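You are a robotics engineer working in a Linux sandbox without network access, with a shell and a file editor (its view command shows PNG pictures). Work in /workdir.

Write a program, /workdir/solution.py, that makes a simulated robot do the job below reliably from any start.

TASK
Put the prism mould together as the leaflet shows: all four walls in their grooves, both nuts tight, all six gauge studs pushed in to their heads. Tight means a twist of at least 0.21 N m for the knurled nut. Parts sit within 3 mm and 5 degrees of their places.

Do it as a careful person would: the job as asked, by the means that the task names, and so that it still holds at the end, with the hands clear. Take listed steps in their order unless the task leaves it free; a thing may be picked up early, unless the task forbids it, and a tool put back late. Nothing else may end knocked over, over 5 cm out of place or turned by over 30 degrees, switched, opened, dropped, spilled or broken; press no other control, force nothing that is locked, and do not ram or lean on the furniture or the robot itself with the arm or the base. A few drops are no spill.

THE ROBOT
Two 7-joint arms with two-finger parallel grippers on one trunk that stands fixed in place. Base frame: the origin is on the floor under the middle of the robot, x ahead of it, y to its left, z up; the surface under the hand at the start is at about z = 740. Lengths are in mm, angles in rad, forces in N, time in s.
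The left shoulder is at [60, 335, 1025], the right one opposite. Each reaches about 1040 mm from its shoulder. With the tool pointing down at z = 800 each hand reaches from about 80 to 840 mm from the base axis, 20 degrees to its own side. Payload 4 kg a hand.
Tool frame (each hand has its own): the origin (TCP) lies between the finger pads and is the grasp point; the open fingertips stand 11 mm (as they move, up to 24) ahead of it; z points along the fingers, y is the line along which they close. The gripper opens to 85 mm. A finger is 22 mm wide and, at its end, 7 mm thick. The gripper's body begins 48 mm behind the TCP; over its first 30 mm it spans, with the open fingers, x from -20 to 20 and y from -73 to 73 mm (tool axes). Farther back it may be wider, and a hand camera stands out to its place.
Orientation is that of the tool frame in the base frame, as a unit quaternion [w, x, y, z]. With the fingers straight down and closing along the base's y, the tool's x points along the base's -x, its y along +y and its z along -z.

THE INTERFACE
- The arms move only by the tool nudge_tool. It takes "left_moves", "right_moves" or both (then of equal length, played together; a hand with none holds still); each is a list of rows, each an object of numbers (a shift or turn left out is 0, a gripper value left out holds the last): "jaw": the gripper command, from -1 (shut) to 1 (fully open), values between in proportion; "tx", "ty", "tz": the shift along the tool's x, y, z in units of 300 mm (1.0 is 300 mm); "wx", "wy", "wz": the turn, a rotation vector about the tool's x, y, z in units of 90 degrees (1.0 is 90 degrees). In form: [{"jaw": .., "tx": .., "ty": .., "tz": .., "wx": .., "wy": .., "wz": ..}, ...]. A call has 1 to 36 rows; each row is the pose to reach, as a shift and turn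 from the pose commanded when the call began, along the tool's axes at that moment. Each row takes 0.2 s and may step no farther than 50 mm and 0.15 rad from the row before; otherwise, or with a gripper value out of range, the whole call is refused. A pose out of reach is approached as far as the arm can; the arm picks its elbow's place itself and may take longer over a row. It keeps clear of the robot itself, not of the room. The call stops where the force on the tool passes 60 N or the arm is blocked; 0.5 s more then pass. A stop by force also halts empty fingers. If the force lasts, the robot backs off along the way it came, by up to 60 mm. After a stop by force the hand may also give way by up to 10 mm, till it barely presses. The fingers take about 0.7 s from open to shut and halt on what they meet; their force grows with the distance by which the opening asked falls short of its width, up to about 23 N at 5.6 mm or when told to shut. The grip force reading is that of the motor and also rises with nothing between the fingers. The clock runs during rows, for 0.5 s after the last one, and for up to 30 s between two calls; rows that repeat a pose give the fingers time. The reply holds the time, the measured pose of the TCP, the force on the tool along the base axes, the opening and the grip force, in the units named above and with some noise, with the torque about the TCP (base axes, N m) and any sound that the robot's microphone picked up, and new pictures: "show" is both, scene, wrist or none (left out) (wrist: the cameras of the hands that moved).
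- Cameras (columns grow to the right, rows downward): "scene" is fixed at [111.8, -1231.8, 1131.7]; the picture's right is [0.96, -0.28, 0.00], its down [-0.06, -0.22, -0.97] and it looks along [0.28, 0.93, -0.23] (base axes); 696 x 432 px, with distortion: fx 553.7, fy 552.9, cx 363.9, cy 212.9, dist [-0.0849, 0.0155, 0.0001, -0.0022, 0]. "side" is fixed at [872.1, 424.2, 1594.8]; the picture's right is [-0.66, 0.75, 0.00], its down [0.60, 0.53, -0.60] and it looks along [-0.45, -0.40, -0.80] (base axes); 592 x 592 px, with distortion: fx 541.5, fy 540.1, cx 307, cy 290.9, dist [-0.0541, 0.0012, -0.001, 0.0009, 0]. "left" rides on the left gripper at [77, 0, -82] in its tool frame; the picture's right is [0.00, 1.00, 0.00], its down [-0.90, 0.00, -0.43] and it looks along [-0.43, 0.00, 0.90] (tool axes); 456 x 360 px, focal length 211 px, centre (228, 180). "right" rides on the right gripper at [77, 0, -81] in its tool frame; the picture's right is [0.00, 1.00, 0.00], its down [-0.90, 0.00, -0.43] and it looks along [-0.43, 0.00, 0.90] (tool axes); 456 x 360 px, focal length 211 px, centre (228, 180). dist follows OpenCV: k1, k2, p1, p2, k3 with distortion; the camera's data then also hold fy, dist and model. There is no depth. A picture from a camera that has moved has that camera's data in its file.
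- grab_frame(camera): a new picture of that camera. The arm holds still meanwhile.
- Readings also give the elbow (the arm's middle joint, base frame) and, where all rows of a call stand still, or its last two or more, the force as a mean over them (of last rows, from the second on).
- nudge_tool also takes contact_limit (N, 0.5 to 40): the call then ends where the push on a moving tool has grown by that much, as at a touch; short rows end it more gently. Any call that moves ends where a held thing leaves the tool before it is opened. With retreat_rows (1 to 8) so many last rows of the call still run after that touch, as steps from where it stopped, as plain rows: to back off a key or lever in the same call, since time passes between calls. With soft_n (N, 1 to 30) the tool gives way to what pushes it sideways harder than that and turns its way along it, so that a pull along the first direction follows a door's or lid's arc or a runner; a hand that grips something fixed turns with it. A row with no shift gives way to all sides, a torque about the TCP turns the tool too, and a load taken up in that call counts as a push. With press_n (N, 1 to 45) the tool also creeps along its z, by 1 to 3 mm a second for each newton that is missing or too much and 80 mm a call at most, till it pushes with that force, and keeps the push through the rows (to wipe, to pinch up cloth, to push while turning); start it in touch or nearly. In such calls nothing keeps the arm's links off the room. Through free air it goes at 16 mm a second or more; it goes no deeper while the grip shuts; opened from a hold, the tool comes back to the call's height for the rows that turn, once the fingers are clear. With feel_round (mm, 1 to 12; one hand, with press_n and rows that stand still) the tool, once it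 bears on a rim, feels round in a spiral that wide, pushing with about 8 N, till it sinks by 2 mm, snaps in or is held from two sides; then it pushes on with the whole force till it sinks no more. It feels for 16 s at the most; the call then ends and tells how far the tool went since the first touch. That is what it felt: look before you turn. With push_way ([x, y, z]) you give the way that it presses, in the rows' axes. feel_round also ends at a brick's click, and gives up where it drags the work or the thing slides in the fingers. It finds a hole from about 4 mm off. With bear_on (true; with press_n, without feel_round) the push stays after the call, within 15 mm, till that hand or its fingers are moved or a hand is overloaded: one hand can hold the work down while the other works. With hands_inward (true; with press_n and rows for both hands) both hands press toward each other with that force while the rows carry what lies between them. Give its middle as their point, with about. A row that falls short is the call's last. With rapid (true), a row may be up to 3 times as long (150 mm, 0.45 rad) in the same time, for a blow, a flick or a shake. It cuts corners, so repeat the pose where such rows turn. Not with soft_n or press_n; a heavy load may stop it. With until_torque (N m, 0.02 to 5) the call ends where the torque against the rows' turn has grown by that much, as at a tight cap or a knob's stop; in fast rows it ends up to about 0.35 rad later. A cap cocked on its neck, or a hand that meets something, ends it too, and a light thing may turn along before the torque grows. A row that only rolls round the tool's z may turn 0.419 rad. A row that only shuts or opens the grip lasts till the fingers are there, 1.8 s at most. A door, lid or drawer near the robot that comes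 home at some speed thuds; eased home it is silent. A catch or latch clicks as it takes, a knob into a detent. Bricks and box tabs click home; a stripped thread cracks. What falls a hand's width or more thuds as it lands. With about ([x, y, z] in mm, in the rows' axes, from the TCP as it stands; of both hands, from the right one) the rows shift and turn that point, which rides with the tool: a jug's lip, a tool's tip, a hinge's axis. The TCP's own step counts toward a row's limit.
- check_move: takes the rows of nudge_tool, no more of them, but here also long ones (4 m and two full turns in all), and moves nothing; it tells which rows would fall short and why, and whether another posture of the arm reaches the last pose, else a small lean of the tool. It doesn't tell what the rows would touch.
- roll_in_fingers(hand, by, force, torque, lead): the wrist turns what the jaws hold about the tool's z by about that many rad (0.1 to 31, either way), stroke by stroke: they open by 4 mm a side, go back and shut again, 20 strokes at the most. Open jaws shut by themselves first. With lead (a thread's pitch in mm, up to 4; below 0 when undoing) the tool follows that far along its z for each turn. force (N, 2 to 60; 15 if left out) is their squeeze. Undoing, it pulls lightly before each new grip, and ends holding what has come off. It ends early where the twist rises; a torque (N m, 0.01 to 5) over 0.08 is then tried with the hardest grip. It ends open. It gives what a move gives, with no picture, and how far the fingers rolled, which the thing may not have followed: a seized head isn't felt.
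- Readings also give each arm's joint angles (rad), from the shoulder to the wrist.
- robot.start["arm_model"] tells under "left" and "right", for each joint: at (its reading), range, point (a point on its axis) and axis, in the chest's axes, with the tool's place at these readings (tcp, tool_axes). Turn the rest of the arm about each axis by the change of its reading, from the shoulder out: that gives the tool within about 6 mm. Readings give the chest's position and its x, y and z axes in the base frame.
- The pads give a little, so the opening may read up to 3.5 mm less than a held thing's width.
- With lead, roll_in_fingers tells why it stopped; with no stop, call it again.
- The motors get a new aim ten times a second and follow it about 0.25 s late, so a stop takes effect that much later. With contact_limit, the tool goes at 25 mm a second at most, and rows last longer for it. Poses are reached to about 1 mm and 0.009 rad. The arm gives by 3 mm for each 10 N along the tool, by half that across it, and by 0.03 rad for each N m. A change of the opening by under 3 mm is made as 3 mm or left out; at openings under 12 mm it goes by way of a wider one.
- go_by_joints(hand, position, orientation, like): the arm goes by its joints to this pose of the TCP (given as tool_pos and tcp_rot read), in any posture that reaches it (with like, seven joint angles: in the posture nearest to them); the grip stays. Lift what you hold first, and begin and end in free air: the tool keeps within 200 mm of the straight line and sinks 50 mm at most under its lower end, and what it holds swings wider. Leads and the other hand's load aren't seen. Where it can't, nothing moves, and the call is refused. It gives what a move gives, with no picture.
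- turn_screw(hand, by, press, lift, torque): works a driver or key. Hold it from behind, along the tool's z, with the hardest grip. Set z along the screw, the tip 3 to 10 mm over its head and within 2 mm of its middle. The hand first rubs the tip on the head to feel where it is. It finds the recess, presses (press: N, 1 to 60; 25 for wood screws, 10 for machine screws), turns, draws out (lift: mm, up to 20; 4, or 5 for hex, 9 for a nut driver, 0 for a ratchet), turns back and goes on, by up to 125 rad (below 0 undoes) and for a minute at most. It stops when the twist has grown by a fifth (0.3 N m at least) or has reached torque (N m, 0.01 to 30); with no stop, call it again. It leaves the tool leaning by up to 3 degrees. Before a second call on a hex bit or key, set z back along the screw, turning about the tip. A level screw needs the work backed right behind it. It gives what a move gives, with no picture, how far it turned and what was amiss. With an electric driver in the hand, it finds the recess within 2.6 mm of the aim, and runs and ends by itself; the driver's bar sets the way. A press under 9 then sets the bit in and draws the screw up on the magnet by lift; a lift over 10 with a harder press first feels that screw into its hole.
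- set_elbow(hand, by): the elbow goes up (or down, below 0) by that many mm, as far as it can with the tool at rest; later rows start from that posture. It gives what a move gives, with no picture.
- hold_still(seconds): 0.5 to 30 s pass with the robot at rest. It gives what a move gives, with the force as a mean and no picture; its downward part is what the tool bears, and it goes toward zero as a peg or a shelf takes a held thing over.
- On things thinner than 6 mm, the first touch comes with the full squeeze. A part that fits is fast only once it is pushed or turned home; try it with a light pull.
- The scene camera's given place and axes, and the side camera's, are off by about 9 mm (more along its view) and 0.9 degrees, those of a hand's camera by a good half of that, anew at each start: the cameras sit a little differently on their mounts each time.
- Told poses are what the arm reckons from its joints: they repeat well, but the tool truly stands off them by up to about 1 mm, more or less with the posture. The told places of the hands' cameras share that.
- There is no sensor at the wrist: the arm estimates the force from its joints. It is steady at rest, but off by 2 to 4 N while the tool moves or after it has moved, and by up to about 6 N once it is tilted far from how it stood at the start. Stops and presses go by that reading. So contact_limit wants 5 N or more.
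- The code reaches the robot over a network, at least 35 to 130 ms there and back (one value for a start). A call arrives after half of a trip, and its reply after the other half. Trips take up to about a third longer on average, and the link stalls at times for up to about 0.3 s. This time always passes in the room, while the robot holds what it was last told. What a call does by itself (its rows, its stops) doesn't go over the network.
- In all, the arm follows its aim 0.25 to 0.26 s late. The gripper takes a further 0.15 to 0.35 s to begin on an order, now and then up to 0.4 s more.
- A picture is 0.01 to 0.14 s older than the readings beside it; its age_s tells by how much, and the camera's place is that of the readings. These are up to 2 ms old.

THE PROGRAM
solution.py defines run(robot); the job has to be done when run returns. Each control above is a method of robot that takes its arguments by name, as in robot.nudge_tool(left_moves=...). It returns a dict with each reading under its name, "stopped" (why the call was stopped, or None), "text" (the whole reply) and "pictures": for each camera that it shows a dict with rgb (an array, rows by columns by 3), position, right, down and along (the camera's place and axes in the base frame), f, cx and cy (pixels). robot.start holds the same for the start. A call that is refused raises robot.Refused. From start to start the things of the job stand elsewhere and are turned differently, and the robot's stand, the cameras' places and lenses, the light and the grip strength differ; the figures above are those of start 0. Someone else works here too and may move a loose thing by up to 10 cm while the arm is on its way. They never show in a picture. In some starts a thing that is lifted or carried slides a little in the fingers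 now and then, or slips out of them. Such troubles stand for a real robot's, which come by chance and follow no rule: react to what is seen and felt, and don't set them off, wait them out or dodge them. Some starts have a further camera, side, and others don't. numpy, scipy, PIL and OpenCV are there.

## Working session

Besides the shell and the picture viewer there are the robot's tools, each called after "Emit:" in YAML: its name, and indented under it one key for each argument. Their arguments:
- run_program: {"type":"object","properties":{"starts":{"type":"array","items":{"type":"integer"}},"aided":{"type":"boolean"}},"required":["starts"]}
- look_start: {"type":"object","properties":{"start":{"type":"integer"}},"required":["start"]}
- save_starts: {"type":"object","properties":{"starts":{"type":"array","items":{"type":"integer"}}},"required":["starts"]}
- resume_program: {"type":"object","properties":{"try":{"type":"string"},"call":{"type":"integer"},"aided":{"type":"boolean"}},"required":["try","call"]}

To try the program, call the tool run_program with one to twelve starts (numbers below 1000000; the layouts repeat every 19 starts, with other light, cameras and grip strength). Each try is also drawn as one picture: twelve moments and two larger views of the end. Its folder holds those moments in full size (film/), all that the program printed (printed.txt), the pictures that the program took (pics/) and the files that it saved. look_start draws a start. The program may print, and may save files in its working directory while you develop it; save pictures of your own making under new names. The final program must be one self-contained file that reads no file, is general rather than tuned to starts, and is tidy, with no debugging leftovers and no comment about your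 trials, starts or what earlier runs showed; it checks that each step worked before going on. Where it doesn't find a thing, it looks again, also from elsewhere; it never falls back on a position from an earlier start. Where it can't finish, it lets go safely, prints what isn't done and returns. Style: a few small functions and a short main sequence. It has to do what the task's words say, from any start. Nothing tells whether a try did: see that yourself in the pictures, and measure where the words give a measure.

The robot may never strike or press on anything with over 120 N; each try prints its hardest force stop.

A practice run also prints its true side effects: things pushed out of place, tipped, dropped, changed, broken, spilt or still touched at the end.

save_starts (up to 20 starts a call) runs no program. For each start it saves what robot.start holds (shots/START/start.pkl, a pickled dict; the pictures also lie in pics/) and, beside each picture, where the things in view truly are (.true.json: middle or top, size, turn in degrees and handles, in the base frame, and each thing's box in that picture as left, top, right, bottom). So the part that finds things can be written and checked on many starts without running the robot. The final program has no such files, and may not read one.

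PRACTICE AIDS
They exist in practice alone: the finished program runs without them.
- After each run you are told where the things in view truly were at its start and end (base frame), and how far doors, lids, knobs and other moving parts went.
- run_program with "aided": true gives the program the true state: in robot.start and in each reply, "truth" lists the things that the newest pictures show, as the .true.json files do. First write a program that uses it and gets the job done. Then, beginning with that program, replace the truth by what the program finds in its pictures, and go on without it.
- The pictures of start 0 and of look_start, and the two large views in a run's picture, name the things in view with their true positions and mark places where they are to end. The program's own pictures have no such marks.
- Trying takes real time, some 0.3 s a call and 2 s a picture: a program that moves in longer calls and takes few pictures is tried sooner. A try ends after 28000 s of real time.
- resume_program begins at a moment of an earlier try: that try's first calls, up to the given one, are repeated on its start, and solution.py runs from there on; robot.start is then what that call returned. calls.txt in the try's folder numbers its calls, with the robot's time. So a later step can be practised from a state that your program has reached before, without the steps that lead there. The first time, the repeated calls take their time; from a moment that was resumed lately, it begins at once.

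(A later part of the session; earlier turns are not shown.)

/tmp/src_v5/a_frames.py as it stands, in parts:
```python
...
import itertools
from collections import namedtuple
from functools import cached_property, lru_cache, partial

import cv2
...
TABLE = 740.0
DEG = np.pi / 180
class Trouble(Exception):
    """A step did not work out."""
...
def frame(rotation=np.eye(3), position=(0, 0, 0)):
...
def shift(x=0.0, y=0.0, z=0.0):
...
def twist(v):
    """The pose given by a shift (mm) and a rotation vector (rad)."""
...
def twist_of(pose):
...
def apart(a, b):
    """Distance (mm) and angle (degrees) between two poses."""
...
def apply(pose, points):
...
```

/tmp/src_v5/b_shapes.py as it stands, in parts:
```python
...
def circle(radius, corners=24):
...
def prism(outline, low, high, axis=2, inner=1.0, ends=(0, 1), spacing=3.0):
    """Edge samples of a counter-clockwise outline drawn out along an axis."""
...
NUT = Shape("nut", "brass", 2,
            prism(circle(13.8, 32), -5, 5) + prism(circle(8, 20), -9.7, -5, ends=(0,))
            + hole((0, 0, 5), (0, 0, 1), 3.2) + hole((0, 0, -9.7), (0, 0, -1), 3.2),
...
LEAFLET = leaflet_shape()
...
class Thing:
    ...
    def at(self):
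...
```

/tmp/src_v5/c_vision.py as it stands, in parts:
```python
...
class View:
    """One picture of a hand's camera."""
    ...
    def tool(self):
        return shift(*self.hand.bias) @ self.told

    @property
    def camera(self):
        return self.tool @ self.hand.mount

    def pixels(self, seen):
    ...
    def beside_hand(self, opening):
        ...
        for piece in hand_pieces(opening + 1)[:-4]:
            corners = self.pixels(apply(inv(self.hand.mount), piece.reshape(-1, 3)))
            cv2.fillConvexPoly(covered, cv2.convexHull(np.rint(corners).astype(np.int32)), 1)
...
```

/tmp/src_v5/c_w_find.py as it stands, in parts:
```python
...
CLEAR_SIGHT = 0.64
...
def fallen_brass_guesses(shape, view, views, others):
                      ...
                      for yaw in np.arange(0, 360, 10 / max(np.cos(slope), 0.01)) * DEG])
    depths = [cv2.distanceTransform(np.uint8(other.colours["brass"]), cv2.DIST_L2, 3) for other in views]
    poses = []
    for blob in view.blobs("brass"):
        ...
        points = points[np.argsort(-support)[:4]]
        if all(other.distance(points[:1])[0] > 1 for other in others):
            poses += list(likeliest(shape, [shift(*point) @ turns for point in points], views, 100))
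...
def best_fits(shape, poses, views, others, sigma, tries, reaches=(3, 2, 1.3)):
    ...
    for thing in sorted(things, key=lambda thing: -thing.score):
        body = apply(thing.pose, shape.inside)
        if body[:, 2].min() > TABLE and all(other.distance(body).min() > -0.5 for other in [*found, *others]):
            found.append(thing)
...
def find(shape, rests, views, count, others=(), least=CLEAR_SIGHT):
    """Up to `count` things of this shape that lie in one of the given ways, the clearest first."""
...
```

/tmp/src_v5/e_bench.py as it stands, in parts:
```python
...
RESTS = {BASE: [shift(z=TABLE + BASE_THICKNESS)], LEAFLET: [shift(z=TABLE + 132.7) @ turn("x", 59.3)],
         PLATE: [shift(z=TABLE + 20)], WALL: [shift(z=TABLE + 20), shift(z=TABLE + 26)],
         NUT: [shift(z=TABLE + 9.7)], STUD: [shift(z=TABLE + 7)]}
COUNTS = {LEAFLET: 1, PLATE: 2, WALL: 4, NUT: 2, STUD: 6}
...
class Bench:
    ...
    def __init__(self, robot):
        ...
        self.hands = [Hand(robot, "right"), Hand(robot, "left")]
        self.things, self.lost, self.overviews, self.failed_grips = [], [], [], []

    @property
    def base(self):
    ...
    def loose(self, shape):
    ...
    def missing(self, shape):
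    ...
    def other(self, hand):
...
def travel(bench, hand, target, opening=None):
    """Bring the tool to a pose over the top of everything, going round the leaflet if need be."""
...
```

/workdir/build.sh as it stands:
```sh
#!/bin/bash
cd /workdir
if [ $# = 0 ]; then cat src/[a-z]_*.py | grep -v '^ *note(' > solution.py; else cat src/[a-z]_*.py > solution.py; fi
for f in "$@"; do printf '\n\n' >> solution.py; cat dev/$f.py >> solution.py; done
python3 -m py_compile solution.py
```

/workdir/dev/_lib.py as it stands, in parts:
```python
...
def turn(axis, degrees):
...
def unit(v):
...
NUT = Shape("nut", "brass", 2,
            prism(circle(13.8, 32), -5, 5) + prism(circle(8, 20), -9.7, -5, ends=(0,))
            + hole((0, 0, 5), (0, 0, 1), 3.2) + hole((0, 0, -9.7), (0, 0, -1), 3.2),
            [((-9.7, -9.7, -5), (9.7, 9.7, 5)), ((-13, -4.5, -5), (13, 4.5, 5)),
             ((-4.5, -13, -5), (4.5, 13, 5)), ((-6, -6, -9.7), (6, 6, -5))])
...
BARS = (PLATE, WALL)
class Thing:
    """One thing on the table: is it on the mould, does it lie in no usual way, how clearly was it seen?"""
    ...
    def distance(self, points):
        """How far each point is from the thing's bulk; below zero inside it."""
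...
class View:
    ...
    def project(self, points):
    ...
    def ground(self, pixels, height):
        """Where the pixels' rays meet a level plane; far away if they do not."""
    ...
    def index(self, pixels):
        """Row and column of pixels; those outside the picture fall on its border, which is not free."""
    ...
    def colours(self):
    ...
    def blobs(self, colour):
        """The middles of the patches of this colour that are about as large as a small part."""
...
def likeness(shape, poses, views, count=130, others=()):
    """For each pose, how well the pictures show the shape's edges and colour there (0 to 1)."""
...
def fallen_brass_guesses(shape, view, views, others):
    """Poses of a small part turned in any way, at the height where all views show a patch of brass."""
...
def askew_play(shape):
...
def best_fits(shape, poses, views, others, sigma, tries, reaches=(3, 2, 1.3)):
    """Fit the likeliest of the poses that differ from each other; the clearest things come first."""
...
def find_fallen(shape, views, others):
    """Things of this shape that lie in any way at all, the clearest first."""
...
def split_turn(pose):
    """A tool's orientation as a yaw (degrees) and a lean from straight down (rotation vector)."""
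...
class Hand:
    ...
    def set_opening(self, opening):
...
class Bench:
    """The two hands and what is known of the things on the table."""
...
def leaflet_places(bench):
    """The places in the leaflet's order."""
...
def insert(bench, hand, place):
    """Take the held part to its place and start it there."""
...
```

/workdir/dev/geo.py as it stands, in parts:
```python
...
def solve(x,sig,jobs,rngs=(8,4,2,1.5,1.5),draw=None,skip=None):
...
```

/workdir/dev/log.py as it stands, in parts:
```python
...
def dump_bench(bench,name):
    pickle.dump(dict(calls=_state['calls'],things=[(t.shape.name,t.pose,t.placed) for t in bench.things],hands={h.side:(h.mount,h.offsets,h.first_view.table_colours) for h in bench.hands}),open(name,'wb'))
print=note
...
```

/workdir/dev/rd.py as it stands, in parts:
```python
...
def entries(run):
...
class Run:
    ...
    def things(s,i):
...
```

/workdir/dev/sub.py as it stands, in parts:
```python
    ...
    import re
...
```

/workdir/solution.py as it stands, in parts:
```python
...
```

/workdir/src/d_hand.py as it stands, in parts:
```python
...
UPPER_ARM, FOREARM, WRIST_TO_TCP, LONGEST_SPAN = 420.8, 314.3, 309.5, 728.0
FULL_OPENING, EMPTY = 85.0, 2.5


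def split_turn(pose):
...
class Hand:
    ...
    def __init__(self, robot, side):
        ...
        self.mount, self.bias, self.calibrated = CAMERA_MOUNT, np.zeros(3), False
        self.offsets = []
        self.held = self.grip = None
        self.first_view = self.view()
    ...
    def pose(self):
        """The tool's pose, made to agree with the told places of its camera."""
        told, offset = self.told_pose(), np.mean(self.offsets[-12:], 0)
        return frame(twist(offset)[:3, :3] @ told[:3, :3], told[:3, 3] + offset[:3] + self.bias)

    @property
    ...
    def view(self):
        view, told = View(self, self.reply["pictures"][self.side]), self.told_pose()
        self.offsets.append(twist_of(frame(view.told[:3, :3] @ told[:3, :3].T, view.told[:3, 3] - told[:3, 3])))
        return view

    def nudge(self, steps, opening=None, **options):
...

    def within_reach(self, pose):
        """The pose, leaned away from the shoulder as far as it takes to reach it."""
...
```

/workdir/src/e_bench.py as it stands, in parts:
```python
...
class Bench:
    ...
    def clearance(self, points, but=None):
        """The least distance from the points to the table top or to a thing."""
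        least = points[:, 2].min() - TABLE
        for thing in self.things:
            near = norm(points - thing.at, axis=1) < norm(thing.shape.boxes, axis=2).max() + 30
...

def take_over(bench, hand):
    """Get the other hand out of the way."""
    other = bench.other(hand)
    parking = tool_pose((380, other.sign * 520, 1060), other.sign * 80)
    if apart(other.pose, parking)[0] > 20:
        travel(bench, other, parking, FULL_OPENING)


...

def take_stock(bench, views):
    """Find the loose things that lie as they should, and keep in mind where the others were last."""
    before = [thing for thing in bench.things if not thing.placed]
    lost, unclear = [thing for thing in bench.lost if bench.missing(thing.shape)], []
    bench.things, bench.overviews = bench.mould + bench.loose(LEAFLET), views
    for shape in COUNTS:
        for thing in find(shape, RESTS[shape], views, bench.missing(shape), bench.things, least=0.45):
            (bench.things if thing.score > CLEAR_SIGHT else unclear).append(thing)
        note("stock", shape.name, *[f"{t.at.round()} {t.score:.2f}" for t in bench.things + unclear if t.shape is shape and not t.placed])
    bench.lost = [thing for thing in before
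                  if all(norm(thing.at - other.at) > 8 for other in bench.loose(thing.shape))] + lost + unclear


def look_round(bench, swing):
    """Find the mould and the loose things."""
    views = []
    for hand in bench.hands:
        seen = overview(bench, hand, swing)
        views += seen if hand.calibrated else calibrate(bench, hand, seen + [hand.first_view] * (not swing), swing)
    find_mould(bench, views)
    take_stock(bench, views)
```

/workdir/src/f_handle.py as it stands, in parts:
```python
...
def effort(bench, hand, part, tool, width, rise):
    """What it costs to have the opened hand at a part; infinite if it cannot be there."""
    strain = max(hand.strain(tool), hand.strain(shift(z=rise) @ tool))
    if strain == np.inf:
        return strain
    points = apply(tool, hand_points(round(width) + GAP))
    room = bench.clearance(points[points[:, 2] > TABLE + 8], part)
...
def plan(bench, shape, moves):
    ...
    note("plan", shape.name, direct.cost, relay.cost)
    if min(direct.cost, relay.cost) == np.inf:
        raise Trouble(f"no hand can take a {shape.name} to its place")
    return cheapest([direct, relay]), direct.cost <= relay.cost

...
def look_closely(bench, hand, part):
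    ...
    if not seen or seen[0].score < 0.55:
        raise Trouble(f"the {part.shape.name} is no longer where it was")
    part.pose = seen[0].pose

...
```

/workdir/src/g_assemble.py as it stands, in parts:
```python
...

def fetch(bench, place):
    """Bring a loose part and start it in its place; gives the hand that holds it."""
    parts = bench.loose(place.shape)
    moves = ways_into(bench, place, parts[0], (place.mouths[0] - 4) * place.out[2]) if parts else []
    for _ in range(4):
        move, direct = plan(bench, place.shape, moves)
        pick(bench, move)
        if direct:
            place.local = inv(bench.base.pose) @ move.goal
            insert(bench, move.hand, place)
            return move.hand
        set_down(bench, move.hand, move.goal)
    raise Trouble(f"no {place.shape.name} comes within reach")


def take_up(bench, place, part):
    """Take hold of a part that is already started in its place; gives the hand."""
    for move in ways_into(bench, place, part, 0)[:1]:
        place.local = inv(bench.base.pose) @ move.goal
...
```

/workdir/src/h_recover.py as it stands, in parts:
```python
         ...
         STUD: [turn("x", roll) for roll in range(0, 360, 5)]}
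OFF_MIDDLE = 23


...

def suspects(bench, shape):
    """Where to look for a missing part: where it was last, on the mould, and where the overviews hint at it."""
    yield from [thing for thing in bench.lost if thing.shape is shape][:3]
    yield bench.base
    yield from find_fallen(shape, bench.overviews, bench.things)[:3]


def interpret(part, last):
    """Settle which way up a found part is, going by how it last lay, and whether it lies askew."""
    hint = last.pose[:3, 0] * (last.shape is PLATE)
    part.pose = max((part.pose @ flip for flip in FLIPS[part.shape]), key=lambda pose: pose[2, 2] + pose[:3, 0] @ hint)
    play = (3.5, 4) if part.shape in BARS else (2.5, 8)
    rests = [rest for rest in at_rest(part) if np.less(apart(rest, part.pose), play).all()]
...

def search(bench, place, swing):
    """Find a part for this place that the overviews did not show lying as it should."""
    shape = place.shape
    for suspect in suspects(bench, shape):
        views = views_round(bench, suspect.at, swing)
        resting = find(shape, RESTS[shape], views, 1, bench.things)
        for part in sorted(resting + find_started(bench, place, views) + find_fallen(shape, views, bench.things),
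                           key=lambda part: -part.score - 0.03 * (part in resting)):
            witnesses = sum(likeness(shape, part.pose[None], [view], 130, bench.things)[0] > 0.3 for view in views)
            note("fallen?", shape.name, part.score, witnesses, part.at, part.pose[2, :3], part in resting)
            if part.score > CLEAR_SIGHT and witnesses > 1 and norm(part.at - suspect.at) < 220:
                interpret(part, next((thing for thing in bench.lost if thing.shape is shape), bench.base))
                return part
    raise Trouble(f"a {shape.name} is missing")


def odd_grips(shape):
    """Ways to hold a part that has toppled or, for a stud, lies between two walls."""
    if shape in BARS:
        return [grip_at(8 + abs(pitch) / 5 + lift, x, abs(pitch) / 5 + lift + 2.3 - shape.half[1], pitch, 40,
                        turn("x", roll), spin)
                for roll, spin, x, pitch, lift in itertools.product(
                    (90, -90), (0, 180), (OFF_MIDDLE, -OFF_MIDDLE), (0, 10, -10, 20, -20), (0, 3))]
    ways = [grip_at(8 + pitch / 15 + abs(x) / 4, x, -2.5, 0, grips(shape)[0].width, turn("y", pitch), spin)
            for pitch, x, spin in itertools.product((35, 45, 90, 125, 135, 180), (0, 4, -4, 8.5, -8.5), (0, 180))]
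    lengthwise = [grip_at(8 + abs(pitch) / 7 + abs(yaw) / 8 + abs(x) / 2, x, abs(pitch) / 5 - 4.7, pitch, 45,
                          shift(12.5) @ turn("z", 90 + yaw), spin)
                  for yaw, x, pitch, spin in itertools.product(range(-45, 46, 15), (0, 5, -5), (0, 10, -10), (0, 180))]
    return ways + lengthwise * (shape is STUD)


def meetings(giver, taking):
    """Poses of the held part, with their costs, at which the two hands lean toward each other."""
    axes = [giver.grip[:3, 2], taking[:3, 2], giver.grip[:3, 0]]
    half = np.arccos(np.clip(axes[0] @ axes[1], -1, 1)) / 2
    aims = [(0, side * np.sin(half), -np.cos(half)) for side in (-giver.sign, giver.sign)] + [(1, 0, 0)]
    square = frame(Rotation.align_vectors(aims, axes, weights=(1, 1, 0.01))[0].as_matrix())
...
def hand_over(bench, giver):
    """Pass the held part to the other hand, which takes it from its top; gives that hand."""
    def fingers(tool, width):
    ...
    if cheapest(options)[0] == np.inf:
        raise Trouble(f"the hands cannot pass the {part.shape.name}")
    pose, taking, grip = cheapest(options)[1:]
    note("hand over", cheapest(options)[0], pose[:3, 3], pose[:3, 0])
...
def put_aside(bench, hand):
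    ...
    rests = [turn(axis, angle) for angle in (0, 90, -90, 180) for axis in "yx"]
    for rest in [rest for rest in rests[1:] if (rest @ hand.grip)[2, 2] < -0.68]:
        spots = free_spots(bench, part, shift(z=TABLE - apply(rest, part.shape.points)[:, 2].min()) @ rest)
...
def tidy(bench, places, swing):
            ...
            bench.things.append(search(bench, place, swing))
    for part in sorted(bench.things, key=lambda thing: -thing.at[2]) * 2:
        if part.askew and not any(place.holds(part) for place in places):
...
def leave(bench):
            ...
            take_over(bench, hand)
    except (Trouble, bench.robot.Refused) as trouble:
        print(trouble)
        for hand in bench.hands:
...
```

```bash
cd /workdir; cp -r src /tmp/src_v6
cd dev; python3 - <<'E'
from sub import *
sub('b_shapes.py',('prism(circle(8, 20), -9.7, -5, ends=(0,))','prism(circle(8.4, 20), -9.7, -5, ends=(0,))'))
sub('c_vision.py',
('''        return shift(*self.hand.bias) @ self.told

    @property
    def camera(self):
        return self.tool @ self.hand.mount
''','''        return shift(*self.hand.bias) @ self.told @ inv(self.hand.tool_offset)

    @property
    def camera(self):
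        return shift(*self.hand.bias) @ self.told @ self.hand.mount
'''),
('apply(inv(self.hand.mount), piece.reshape(-1, 3))','apply(inv(self.camera) @ self.tool, piece.reshape(-1, 3))'))
sub('d_hand.py',
('''FULL_OPENING, EMPTY = 85.0, 2.5
''','''FULL_OPENING, EMPTY = 85.0, 2.5
PARKED_JOINTS = [-0.55, 0.16, 0.0, 1.64, 0.0, 1.345, 2.29]
'''),
('''        self.offsets = []
''','''        self.mismatches, self.room_offset, self.tool_offset = [], np.eye(4), np.eye(4)
'''),
('''        told, offset = self.told_pose(), np.mean(self.offsets[-12:], 0)
        return frame(twist(offset)[:3, :3] @ told[:3, :3], told[:3, 3] + offset[:3] + self.bias)
''','''        told, offset = self.told_pose(), self.room_offset
        return frame(offset[:3, :3] @ told[:3, :3], told[:3, 3] + offset[:3, 3] + self.bias)
'''),
('''        view, told = View(self, self.reply["pictures"][self.side]), self.told_pose()
        self.offsets.append(twist_of(frame(view.told[:3, :3] @ told[:3, :3].T, view.told[:3, 3] - told[:3, 3])))
        return view
''','''        """The newest picture. Its told place is off that of the tool by a part fixed in the room
        and a part that turns with the tool."""
        view, told = View(self, self.reply["pictures"][self.side]), self.told_pose()
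        mismatch = twist_of(frame(view.told[:3, :3] @ told[:3, :3].T, view.told[:3, 3] - told[:3, 3]))
        self.mismatches.append(np.c_[np.eye(3), told[:3, :3], mismatch[:3], mismatch[3:]])
        terms, sums = np.hsplit(np.vstack(self.mismatches), [6])
        parts = np.linalg.solve(terms.T @ terms + np.diag([0.05] * 3 + [0.01] * 3), terms.T @ sums)
        self.room_offset, self.tool_offset = twist(parts[:3].T.ravel()), twist(parts[3:].T.ravel())
        return view
'''),
('''    def within_reach(self, pose):''','''    def unwind(self, pose):
        """Go to a pose by the joints, into the posture in which the arm is parked."""
        x, y, z, w = Rotation.from_matrix(pose[:3, :3]).as_quat().tolist()
        self.reply = self.robot.go_by_joints(hand=self.side, position=pose[:3, 3].tolist(),
                                             orientation=[w, x, y, z], like=PARKED_JOINTS)
        self.aim = self.pose

    def within_reach(self, pose):'''))
sub('a_frames.py',('from collections import namedtuple\n','from collections import namedtuple\nfrom contextlib import suppress\n'))
sub('e_bench.py',
('least = points[:, 2].min() - TABLE\n','least = points[:, 2].min(initial=np.inf) - TABLE\n'),
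('''    other = bench.other(hand)
    parking = tool_pose((380, other.sign * 520, 1060), other.sign * 80)
    if apart(other.pose, parking)[0] > 20:
        travel(bench, other, parking, FULL_OPENING)
''','''    park(bench, bench.other(hand))
'''),
('''def take_over(bench, hand):''','''def park(bench, hand):
    """Bring an empty hand to the side, and its arm back into the usual posture if it has left that."""
    parking = tool_pose((380, hand.sign * 520, 1060), hand.sign * 80)
    with suppress(Trouble):
        if apart(hand.pose, parking)[0] > 20:
            travel(bench, hand, parking, FULL_OPENING)
    if apart(hand.pose, parking)[0] > 20 or abs(hand.read("joint angles") - PARKED_JOINTS).max() > 1.3:
        note("unwind", hand.side, hand.pose[:3, 3], hand.read("joint angles"))
        hand.move(shift(z=max(0, 1000 - hand.aim[2, 3])) @ hand.aim, 20, contact_limit=30)
        if hand.pose[2, 3] < 900:
            raise Trouble("the hand is held back")
        hand.unwind(parking)
        note("unwound", hand.pose[:3, 3], hand.read("joint angles"))


def take_over(bench, hand):'''),
('''    views = []
    for hand in bench.hands:
        seen = overview''','''    views = []
    for hand in bench.hands:
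        park(bench, hand)
    for hand in bench.hands:
        seen = overview'''))
fn('e_bench.py','take_stock','''
def take_stock(bench, views):
    """Find the loose things. After the first time, only those that still lie where they did are taken as
    found; the other finds, and the last places of what has gone, are kept for a closer look."""
    def among(thing, things):
        return any(other.shape is thing.shape and norm(other.at[:2] - thing.at[:2]) < 5 for other in things)

    before, first = [thing for thing in bench.things if not thing.placed], not bench.overviews
    resting = [thing for thing in before if not thing.askew]
    lost, unclear = [thing for thing in bench.lost if bench.missing(thing.shape)], []
    bench.things, bench.overviews = bench.mould + bench.loose(LEAFLET), views
    for shape in COUNTS:
        for thing in find(shape, RESTS[shape], views, bench.missing(shape), bench.things, least=0.45):
            sure = among(thing, resting) or (thing.score > CLEAR_SIGHT and (first or shape is LEAFLET))
            (bench.things if sure else unclear).append(thing)
        note("stock", shape.name, *[f"{t.at.round()} {t.score:.2f}{'?' * (t in unclear)}" for t in bench.things + unclear if t.shape is shape and not t.placed])
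    gone = [thing for thing in before + lost if not among(thing, bench.things)]
    bench.lost = sorted(gone + unclear, key=lambda thing: -thing.score if thing in unclear else -0.72)
''')
sub('c_w_find.py',
('''        body = apply(thing.pose, shape.inside)
''','''        lowest = min(apply(thing.pose, shape.points), key=lambda point: point[2])
        body = np.vstack([apply(thing.pose, shape.inside), lowest + (0, 0, 2)])
'''))
sub('f_handle.py',
('''    strain = max(hand.strain(tool), hand.strain(shift(z=rise) @ tool))
    if strain == np.inf:
        return strain
''','''    lean = np.arccos(np.clip(-tool[2, 2], -1, 1)) / DEG
    strain = max(hand.strain(tool), hand.strain(shift(z=rise) @ tool)) + max(0, lean - 40)
    if strain == np.inf or lean > 52:
        return np.inf
'''),
('''        raise Trouble(f"the {part.shape.name} is no longer where it was")
''','''        bench.things.remove(part)
        bench.lost.insert(0, part)
        raise Trouble(f"the {part.shape.name} is no longer where it was")
'''))
E
grep -n "offsets" ../src/*.py *.py | cut -c1-140
```

```text
../src/c_w_find.py:113:        offsets = inv(thing.pose) @ poses
../src/c_w_find.py:114:        facing = offsets[:, shape.facing, shape.facing]
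../src/c_w_find.py:115:        alike = (norm(offsets[:, :3, 3] / (3, 1, 1), axis=1) < 5) & ((abs(facing) if shape is WALL else facing) > 0.9
../src/e_bench.py:132:def side_views(bench, hand, offsets):
../src/e_bench.py:136:    for offset in offsets:
_lib.py:622:        offsets = inv(thing.pose) @ poses
_lib.py:623:        facing = offsets[:, shape.facing, shape.facing]
_lib.py:624:        alike = (norm(offsets[:, :3, 3] / (3, 1, 1), axis=1) < 5) & ((abs(facing) if shape is WALL else facing) > 0.9)
_lib.py:695:        self.offsets = []
_lib.py:710:        told, offset = self.told_pose(), np.mean(self.offsets[-12:], 0)
_lib.py:719:        self.offsets.append(twist_of(frame(view.told[:3, :3] @ told[:3, :3].T, view.told[:3, 3] - told[:3, 3])))
_lib.py:934:def side_views(bench, hand, offsets):
_lib.py:938:    for offset in offsets:
log.py:33:    pickle.dump(dict(calls=_state['calls'],things=[(t.shape.name,t.pose,t.placed) for t in bench.things],hands={h.side:(h.mount,h.
```

```bash
cd /workdir/dev; python3 - <<'E'
from sub import *
fn('e_bench.py','take_stock','''
def among(thing, things):
    return any(other.shape is thing.shape and norm((other.at - thing.at) * (1, 1, 0.5)) < 5 for other in things)


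def take_stock(bench, views):
    """Find the loose things. After the first time, only those that still lie where they did are taken as
    found; the other finds, and the last places of what has gone, are kept for a closer look."""
    before, first = [thing for thing in bench.things if not thing.placed], not bench.overviews
    resting = [thing for thing in before if not thing.askew]
    lost = [thing for thing in bench.lost if bench.missing(thing.shape)]
    bench.things, bench.unclear, bench.overviews = bench.mould + bench.loose(LEAFLET), [], views
    for shape in COUNTS:
        for thing in find(shape, RESTS[shape], views, bench.missing(shape), bench.things, least=0.45):
            sure = among(thing, resting) or (thing.score > CLEAR_SIGHT and (first or shape is LEAFLET))
            (bench.things if sure else bench.unclear).append(thing)
        note("stock", shape.name, *[f"{t.at.round()} {t.score:.2f}{'?' * (t in bench.unclear)}" for t in bench.things + bench.unclear if t.shape is shape and not t.placed])
    bench.lost = [thing for thing in before if not among(thing, bench.things)] + lost
''')
sub('e_bench.py',('''        self.things, self.lost, self.overviews, self.failed_grips = [], [], [], []
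''','''        self.things, self.lost, self.unclear, self.overviews, self.failed_grips = [], [], [], [], []
'''))
sub('h_recover.py',('''OFF_MIDDLE = 23
''','''UPSIDE_DOWN = {NUT: [shift(z=TABLE + 5) @ turn("x", 180)]}
OFF_MIDDLE = 23
LAYABLE = -0.68
'''))
fn('h_recover.py','suspects','''
def suspects(bench, shape):
    """Where to look for a missing part: where the overviews show one, where it was last, on the mould,
    and where the overviews only hint at it."""
    unclear, lost = ([thing for thing in things if thing.shape is shape and not among(thing, bench.things)]
                     for things in (bench.unclear, bench.lost))
    yield from [thing for thing in unclear if thing.score > 0.7] + lost[:3] + [bench.base]
    yield from [thing for thing in unclear if thing.score <= 0.7]
    yield from find_fallen(shape, bench.overviews, bench.things)[:3]
''')
fn('h_recover.py','search','''
def search(bench, place, swing):
    """Find a part for this place in close pictures, nearly all of which have to show it."""
    shape = place.shape
    for suspect in suspects(bench, shape):
        views = views_round(bench, suspect.at, swing)
        resting = find(shape, RESTS[shape] + UPSIDE_DOWN.get(shape, []), views, 2, bench.things)
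        for part in sorted(resting + find_started(bench, place, views) + find_fallen(shape, views, bench.things),
                           key=lambda part: -part.score - 0.05 * (part in resting)):
            witnesses = sum(likeness(shape, part.pose[None], [view], 130, bench.things)[0] > 0.3 for view in views)
            note("fallen?", shape.name, part.score, witnesses, part.at, part.pose[2, :3], part in resting)
            if part.score > CLEAR_SIGHT and witnesses >= max(2, len(views) - 1):
                interpret(part, next((thing for thing in bench.lost if thing.shape is shape), bench.base))
                return part
    raise Trouble(f"a {shape.name} is missing")
''')
fn('h_recover.py','odd_grips','''
def odd_grips(shape):
    """Ways to hold a part that has toppled or lies where the usual grips have no room."""
    spins, leans = (0, 180), (0, 10, -10, 20, -20)
    if shape in BARS:
        return [grip_at(8 + abs(lean) / 5 + lift, x, abs(lean) / 5 + lift + 2.3 - shape.half[1], lean, 40,
                        turn("x", roll), spin)
                for roll, spin, x, lean, lift in itertools.product(
                    (90, -90), spins, (OFF_MIDDLE, -OFF_MIDDLE), leans, (0, 3))]
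    if shape is NUT:
        return ([grip_at(8 + abs(lean) / 5, 0, abs(lean) / 8 - 2.8, lean, 28, turn("y", pitch), spin)
                 for pitch, lean, spin in itertools.product((45, 90, 135, 180), leans, spins)]
                + [grip_at(14 + abs(lean) / 5, 0, -4, 0, 15, shift(z=-2.35) @ turn("x", 90 + lean), spin)
                   for lean, spin in itertools.product((0,), spins)])
    return ([grip_at(8 + abs(pitch) / 5 + abs(x) / 4, x, -2.5, 0, 15, turn("y", pitch), spin)
             for pitch, x, spin in itertools.product((45, -45, 90, -90), (0, 4, -4, 8.5, -8.5), spins)]
            + [grip_at(8 + abs(lean) / 7 + abs(yaw) / 8 + abs(x) / 2, x, abs(lean) / 5 - 4.7, lean, 45,
                       shift(12.5) @ turn("z", 90 + yaw), spin)
               for yaw, x, lean, spin in itertools.product(range(-45, 46, 15), (0, 5, -5), leans[:3], spins)])
''')
sub('h_recover.py',
('''                + [grip_at(14 + abs(lean) / 5, 0, -4, 0, 15, shift(z=-2.35) @ turn("x", 90 + lean), spin)
                   for lean, spin in itertools.product((0,), spins)])''',
'''                + [grip_at(14 + x / 2, x, -4, 0, 15, shift(z=-2.35) @ turn("x", 90) @ turn("y", side), spin)
                   for x, side, spin in itertools.product((0, 5), (0, 180), spins)])'''),
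('''    """Pass the held part to the other hand, which takes it from its top; gives that hand."""''',
 '''    """Pass the held part to the other hand if that can take it from its top; gives the hand that has it then."""'''),
('''        raise Trouble(f"the hands cannot pass the {part.shape.name}")
''','''        return giver
'''),
('[2, 2] < -0.68]','[2, 2] < LAYABLE]'))
fn('h_recover.py','rescue','''
def relocate(bench, part):
    """Take up a part and put it on a free spot, if a hand can; tells whether one could."""
    ways = grips(part.shape, (0, -12, 12, -26, 26)) + odd_grips(part.shape) * part.askew
    move = best_move(bench, part, part.pose, [Move(grip.cost, hand, grip) for hand in bench.hands for grip in ways])
    if move.cost < np.inf:
        pick(bench, move)
        put_aside(bench, move.hand if move.grip.pose[2, 2] < LAYABLE else hand_over(bench, move.hand))
    return move.cost < np.inf


def rescue(bench, part):
    """Bring a part that lies askew or hemmed in to a free spot, after its neighbours if they are in the way."""
    neighbours = [thing for thing in bench.things if not thing.placed and thing.shape is not LEAFLET
                  and thing is not part and thing.distance(apply(part.pose, part.shape.inside)).min() < 40]
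    while not relocate(bench, part):
        if not neighbours:
            raise Trouble(f"no hand can take up the {part.shape.name}")
        relocate(bench, neighbours.pop())
''')
sub('h_recover.py',('key=lambda thing: -thing.at[2]) * 2:','key=lambda thing: -thing.at[2]) * 3:'),
('''        except (Trouble, bench.robot.Refused) as trouble:
            print(f"Looking''','''        except (Trouble, ValueError, bench.robot.Refused) as trouble:
            print(f"Looking'''))
sub('f_handle.py',('''    if min(direct.cost, relay.cost) == np.inf:
        raise Trouble(f"no hand can take a {shape.name} to its place")
''',''))
fn('g_assemble.py','fetch','''
def fetch(bench, place):
    """Bring a loose part and start it in its place; gives the hand that holds it."""
    parts = bench.loose(place.shape)
    moves = ways_into(bench, place, parts[0], (place.mouths[0] - 4) * place.out[2]) if parts else []
    for _ in range(4) if moves else ():
        move, direct = plan(bench, place.shape, moves)
        if move.cost == np.inf:
            rescue(bench, parts[0])
            continue
        pick(bench, move)
        if direct:
            place.local = inv(bench.base.pose) @ move.goal
            insert(bench, move.hand, place)
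            return move.hand
        set_down(bench, move.hand, move.goal)
    raise Trouble(f"no hand can take a {place.shape.name} to its place")
''')
E
sed -i 's/h.offsets,//' log.py; cd ..; ./build.sh; python3 dev/lint.py; head -12 dev/off.py
```

```text
unused local distance in <lambda>
unused globals ['__doc__', 'run']
stored never read set()
import os;os.environ.setdefault("OMP_NUM_THREADS","1");os.environ.setdefault("OPENBLAS_NUM_THREADS","1")
import sys,pickle,glob,time,numpy as np,cv2
sys.path[:0]=['/workdir/dev']
src=''.join(open(f).read() for f in sorted(glob.glob('/workdir/src/[a-z]_*.py')))
open('/workdir/dev/_lib.py','w').write(src)
from _lib import *
import builtins;builtins.note=lambda *a:None
import _lib
from sheet import sheet
from truth import truth
np.set_printoptions(precision=2,suppress=True,linewidth=200)
class Rb: pass
```

```bash
cd /workdir/dev; python3 - <<'E'
from sub import *
sub('f_handle.py',('hand.strain(shift(z=rise) @ tool)) + max(0, lean - 40)','hand.strain(shift(z=rise) @ tool)) + max(lean / 40, lean - 39)'))
E
cat > n4.py <<'E'
from rd import *
import _lib
_lib.note=lambda *a:print('     ',*a)
class Stop(Exception): pass
def fake_travel(*a,**k): raise Stop()
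_lib.travel=fake_travel
for run,vi,at in (('017_start115',53,(750,-110,753)),('017_start118',156,(472.6,63.7,753)),('017_start101',86,(660,-87,744)),('017_start105',112,(590,5,744)),('017_start118',63,(593,-212,745)),('017_start105',57,(321,-47,763)),('017_start104',184,(514,-21,763))):
    R=Run(run)
    for i in range(2,18): R.view(i)
    b=Bench.__new__(Bench);b.hands=[R.H['right'],R.H['left']];b.things=R.things(vi);b.failed_grips=[];b.overviews=[R.view(i) for i in range(2,18)];b.lost=[];b.unclear=[Thing(NUT,shift(*at))];b.unclear[0].score=.8
    V=[R.view(i) for i in range(vi-3,vi+1)];_lib.views_round=lambda *a:V
    pl=leaflet_places(b)[2];t0=time.time();part=search(b,pl,0);b.things.append(part);t1=time.time()
    ways=grips(NUT)+odd_grips(NUT)*part.askew
    m=best_move(b,part,part.pose,[Move(g.cost,h,g) for h in b.hands for g in ways])
    print(run,part.at,part.askew,part.pose[2,2].round(2),'cost %.1f'%m.cost,m.hand and (m.hand.side,m.grip.width,m.grip.pose[2,2].round(2),split_turn(part.pose@m.approach)[1]/DEG),'t %.0f %.0f'%(t1-t0,time.time()-t1))
    if m.hand and m.grip.pose[2,2]>LAYABLE:
        h=m.hand;h.held,h.grip=part,m.grip.pose;h.reply=dict(h.reply);h.reply[h.side+'_grip_width']=m.grip.width
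        try: print('    kept by',hand_over(b,h).side)
        except Stop: pass
E
python3 n4.py
```

```text
      fallen? nut 0.8838157167084506 4 [ 749.6  -110.39  753.18] [-0.99 -0.17 -0.  ] False
017_start115 [ 749.6  -110.39  753.18] True -0.0 cost 14.5 ('right', 15, np.float64(-0.0), array([  0.55, -20.28,   0.  ])) t 7 1
    kept by right
      fallen? nut 0.7673818664738923 4 [472.68  61.53 752.06] [-1.   -0.03 -0.01] False
017_start118 [472.68  61.53 752.06] True -0.01 cost 16.5 ('right', 15, np.float64(-0.0), array([ 1.57, -0.58,  0.  ])) t 5 2
    kept by right
      fallen? nut 0.8566367112941394 3 [660.58 -87.22 744.94] [-0. -0. -1.] True
017_start101 [660.58 -87.22 744.94] True -1.0 cost 8.0 ('right', 28, np.float64(1.0), array([0., 0., 0.])) t 5 1
      hand over 0.0 [450.   0. 924.] [ 1. -0.  0.]
      fallen? nut 0.8245110539758052 4 [590.51   4.72 744.93] [-0. -0. -1.] True
017_start105 [590.51   4.72 744.93] True -1.0 cost 8.0 ('right', 28, np.float64(1.0), array([0., 0., 0.])) t 6 0
      hand over 0.0 [450.   0. 924.] [ 1. -0.  0.]
      fallen? nut 0.7681009870539309 4 [ 593.62 -211.54  744.91] [ 0. -0. -1.] True
017_start118 [ 593.62 -211.54  744.91] True -1.0 cost 8.0 ('right', 28, np.float64(1.0), array([ 0., -0.,  0.])) t 6 1
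      hand over 0.0 [450.   0. 924.] [ 1. -0.  0.]
      fallen? nut 0.8546333907549384 4 [321.17 -46.75 762.79] [-0.02  0.09  1.  ] False
017_start105 [321.17 -46.75 762.79] True 1.0 cost 3.1 ('right', 28, np.float64(-1.0), array([-5.34,  1.15,  0.  ])) t 6 1
      fallen? nut 0.0 0 [905.77 -14.41 749.5 ] [-0.5  -0.   -0.87] False
      fallen? nut 0.0 0 [905.77 -14.41 749.5 ] [-0.5  -0.   -0.87] False
      fallen? nut 0.0 0 [905.77 -14.41 749.5 ] [-0.5  -0.   -0.87] False
      fallen? nut 0.0 0 [905.77 -14.41 749.5 ] [-0.5  -0.   -0.87] FalseTraceback (most recent call last):
  File "/workdir/dev/n4.py", line 12, in <module>
    pl=leaflet_places(b)[2];t0=time.time();part=search(b,pl,0);b.things.append(part);t1=time.time()
                                                ~~~~~~^^^^^^^^
  File "/workdir/dev/_lib.py", line 1617, in search
    raise Trouble(f"a {shape.name} is missing")
_lib.Trouble: a nut is missing
```

```bash
cd /workdir/dev; python3 - <<'E'
from sub import *
sub('c_w_find.py',('lowest + (0, 0, 2)','lowest + (0, 0, 3)'))
sub('h_recover.py',('else (2.5, 8)','else (3.2, 9)'))
E
sed -i "s/^for run,vi,at in (.*/for run,vi,at in (('017_start104',184,(514,-21,763)),('017_start104',207,(554,-77,763))):/" n4.py; sed -i "s/    V=\[R.view/    print(b.base.at);V=[R.view/" n4.py; python3 n4.py
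```

```text
[488.82 -17.99 754.  ]
      fallen? nut 0.0 0 [905.77 -14.41 749.5 ] [-0.5  -0.   -0.87] False
      fallen? nut 0.0 0 [905.77 -14.41 749.5 ] [-0.5  -0.   -0.87] False
      fallen? nut 0.0 0 [905.77 -14.41 749.5 ] [-0.5  -0.   -0.87] False
      fallen? nut 0.0 0 [905.77 -14.41 749.5 ] [-0.5  -0.   -0.87] FalseTraceback (most recent call last):
  File "/workdir/dev/n4.py", line 12, in <module>
    pl=leaflet_places(b)[2];t0=time.time();part=search(b,pl,0);b.things.append(part);t1=time.time()
                                                ~~~~~~^^^^^^^^
  File "/workdir/dev/_lib.py", line 1617, in search
    raise Trouble(f"a {shape.name} is missing")
_lib.Trouble: a nut is missing
```

```bash
cd /workdir/dev; cat > n5.py <<'E'
from rd import *
R=Run('017_start104');T=R.things(184)
for i in range(2,18): R.view(i)
V=[R.view(i) for i in range(181,185)]
print([(t.shape.name,t.at.round()) for t in T if norm(t.at-(514,-21,763))<60], R.H['right'].tool_offset[:3,3],R.H['right'].mount)
poses=[p for v in V for p in fallen_brass_guesses(NUT,v,V,T)];print(len(poses))
for t in best_fits(NUT,poses,V,[],askew_play(NUT),6,(5,3,2,1.3)): print(t.at,t.score,t.pose[2,:3])
E
python3 n5.py; grep -n "view 18[0-9]\|fallen" ../runs/017_start104/dbg.txt | sed -n '1,16p' | cut -c1-120
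```

```text
[('base', array([489., -18., 754.]))] [ 4.75 -0.04  2.33] [[  0.    -0.9   -0.43  66.17]
 [  1.    -0.     0.01   3.5 ]
 [ -0.01  -0.43   0.9  -84.46]
 [  0.     0.     0.     1.  ]]
700
[ 378.35 -366.63  755.27] 0.5816588183377188 [-0.95  0.11 -0.29]
229: 241  531.1 fallen? end plate 0.88 4 [470.57 -51.62 772.62] [-0.    0.01  1.  ] False
234: 253  555.7 fallen? gauge stud 0.85 4 [ 336.09 -279.38  746.87] [-0. -0.  1.] True
386: 423  890.0 fallen? gauge stud 0.86 4 [ 335.91 -279.09  746.9 ] [ 0. -0.  1.] True
638: 710 1510.7   view 180 right
639: 710 1510.7 fallen? nut 0.40 1 [ 337.09 -277.87  749.38] [-0.5   0.13  0.86] False
640: 710 1510.7 fallen? nut 0.00 0 [890.34  81.86 749.5 ] [-0.71  0.    0.71] False
641: 713 1516.8   view 181 right
642: 716 1520.4   view 182 right
643: 719 1524.0   view 183 right
644: 722 1527.7   view 184 right
645: 722 1527.7 fallen? nut 0.87 4 [514.19 -20.89 762.65] [-0.02  0.04  1.  ] False
646: 725 1534.9   view 185 right
647: 728 1538.4   view 186 right
648: 731 1542.0   view 187 right
649: 734 1545.6   view 188 right
650: 734 1545.6 fallen? gauge stud 0.85 4 [ 336.22 -279.09  746.92] [ 0. -0.  1.] True
```

```bash
cd /workdir/dev; cat >> n5.py <<'E'
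at=np.array([514.2,-20.9,762.7])
for v in V: print(v.project(at),v.blobs('brass').round().tolist(),v.free[v.index(v.project(at))])
print(likeness(NUT,shift(*at)[None],V))
E
python3 n5.py | tail -5; python3 m.py 4 0.7 017_start104:181 017_start104:182 017_start104:183 017_start104:184; python3 - <<'E'
from rd import *
E=entries('017_start104');print(len(E),[(i,E[i]['reply']['time']) for i in range(180,186)])
E
```

```text
[157.35  88.36] [[156.0, 88.0], [299.0, 293.0]] True
[202.39 185.42] [[226.0, 48.0], [202.0, 186.0], [39.0, 238.0]] True
[295.52 154.7 ] [[31.0, 131.0], [296.0, 155.0], [10.0, 193.0], [67.0, 197.0], [48.0, 226.0], [232.0, 308.0]] True
[269.7  42.1] [[271.0, 41.0], [7.0, 111.0], [50.0, 137.0], [51.0, 190.0], [418.0, 265.0]] True
[0.89]
361 [(180, 1510.7), (181, 1516.8), (182, 1520.4), (183, 1524.0), (184, 1527.7), (185, 1534.9)]
```

```bash
cd /workdir/dev; cat >> n5.py <<'E'
P=np.array(poses)[:,:3,3];print(np.unique(P[::100].round(),axis=0))
depths = [cv2.distanceTransform(np.uint8(other.colours["brass"]), cv2.DIST_L2, 3) for other in V]
for v in V:
    blob=min(v.blobs('brass'),key=lambda b:norm(b-v.project(at)))
    points = np.vstack([v.ground([blob], z) for z in HEIGHTS])
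    support = sum(np.sqrt(depth[other.index(other.project(points))]) for other, depth in zip(V, depths))
    p=points[np.argsort(-support)[:4]];print(p[:,2],p[0],[(t.shape.name,t.distance(p[:1])) for t in T if t.distance(p[:1])<5])
print([(t.shape.name,t.at.round()) for t in T])
E
python3 n5.py | tail -12
```

```text
[[ 336. -280.  747.]
 [ 379. -366.  754.]
 [ 431. -277.  824.]
 [ 519.  -26.  752.]
 [ 519.  -19.  754.]
 [ 913.  -16.  744.]
 [ 920.   65.  750.]]
[752.  754.5 777.  779.5] [512.1  -24.59 752.  ] [('base', array([-1.94]))]
[779.5 749.5 777.  752. ] [508.53 -15.86 779.5 ] []
[774.5 777.  754.5 752. ] [509.54 -21.98 774.5 ] []
[752.  749.5 754.5 782. ] [513.43 -17.32 752.  ] [('base', array([-1.96]))]
[('base', array([489., -18., 754.])), ('end plate', array([496.,  70., 774.])), ('end plate', array([ 482., -106.,  774.])), ('nut', array([404.,  77., 812.])), ('leaflet', array([ 775., -102.,  872.])), ('wall', array([598., 347., 760.])), ('wall', array([672., 171., 760.])), ('wall', array([394., 325., 766.])), ('wall', array([495., 320., 760.])), ('gauge stud', array([ 377., -379.,  747.])), ('gauge stud', array([ 443., -377.,  747.])), ('gauge stud', array([ 520., -346.,  747.])), ('gauge stud', array([ 421., -313.,  747.])), ('gauge stud', array([ 469., -288.,  747.]))]
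```

```bash
cd /workdir/dev; python3 - <<'E'
from sub import *
sub('c_w_find.py',('''    depths = [cv2.distanceTransform(np.uint8(other.colours["brass"]), cv2.DIST_L2, 3) for other in views]
''','''    patches = [cv2.morphologyEx(np.uint8(other.colours["brass"]), cv2.MORPH_CLOSE, np.ones((11, 11))) for other in views]
    depths = [cv2.distanceTransform(patch, cv2.DIST_L2, 3) for patch in patches]
'''),('if all(other.distance(points[:1])[0] > 1 for other in others):','if all(other.distance(points).max() > 1 for other in others):'))
E
sed -i "s/^for run,vi,at in (.*/for run,vi,at in (('017_start104',184,(514,-21,763)),('017_start104',207,(554,-77,763)),('017_start115',53,(750,-110,753)),('017_start118',156,(472.6,63.7,753)),('017_start105',57,(321,-47,763))):/" n4.py; python3 n4.py | grep -v "kept\|^\["
cat > t_nut.py <<'E'
# dev only: drop the nut again and again, tilted, to try the recovery
_n=dict(left=5)
_insert2=insert
def insert(bench,hand,place):
    if place.shape is NUT and _n['left']:
        _n['left']-=1
        p=bench.base.at+_rng.uniform(-1,1,3)*(130,200,0);p[0]=max(p[0],430);p[2]=_rng.uniform(850,880)
        lean=unit(np.cross((0,0,-1),unit(np.r_[(p-hand.shoulder)[:2],0])))*_rng.uniform(0,.6)
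        travel(bench,hand,hand.within_reach(tool_pose(p,hand.sign*_rng.uniform(30,150),lean)))
        _drop['n']+=1;print('DROP',_drop['n'],hand.pose[:3,3])
        hand.set_opening(hand.opening+8);hand.set_opening(0)
    if place.shape is NUT and sum(t.shape is NUT for t in bench.mould): _insert2(bench,hand,place);raise Enough()
    _insert2(bench,hand,place)
_odds.update({PLATE:0,NUT:0})
E
cd ..; ./build.sh log t_drop t_nut
```

```text
      fallen? nut 0.8695689816863567 4 [514.09 -20.92 762.68] [-0.05  0.03  1.  ] False
017_start104 [514.09 -20.92 762.68] True 1.0 cost 2.5 ('right', 28, np.float64(-1.0), array([-2.32, -2.49, -0.  ])) t 4 0
      fallen? nut 0.8163606437179713 4 [553.61 -76.04 764.02] [-0.05 -0.1   0.99] False
017_start104 [553.61 -76.04 764.02] True 0.99 cost 3.5 ('right', 28, np.float64(-1.0), array([5.02, 3.9 , 0.  ])) t 4 0
      fallen? nut 0.8838157167084506 4 [ 749.6  -110.39  753.18] [-0.99 -0.17 -0.  ] False
017_start115 [ 749.6  -110.39  753.18] True -0.0 cost 14.5 ('right', 15, np.float64(-0.0), array([  0.55, -20.28,   0.  ])) t 5 1
      fallen? nut 0.7673818664738923 4 [472.68  61.53 752.06] [-1.   -0.03 -0.01] False
017_start118 [472.68  61.53 752.06] True -0.01 cost 16.5 ('right', 15, np.float64(-0.0), array([ 1.57, -0.58,  0.  ])) t 4 1
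      fallen? nut 0.8478400276904701 4 [320.94 -46.45 762.91] [-0.01 -0.01  1.  ] False
017_start105 [320.94 -46.45 762.91] True 1.0 cost 2.5 ('right', 28, np.float64(-1.0), array([-0.56,  0.77,  0.  ])) t 4 0
```

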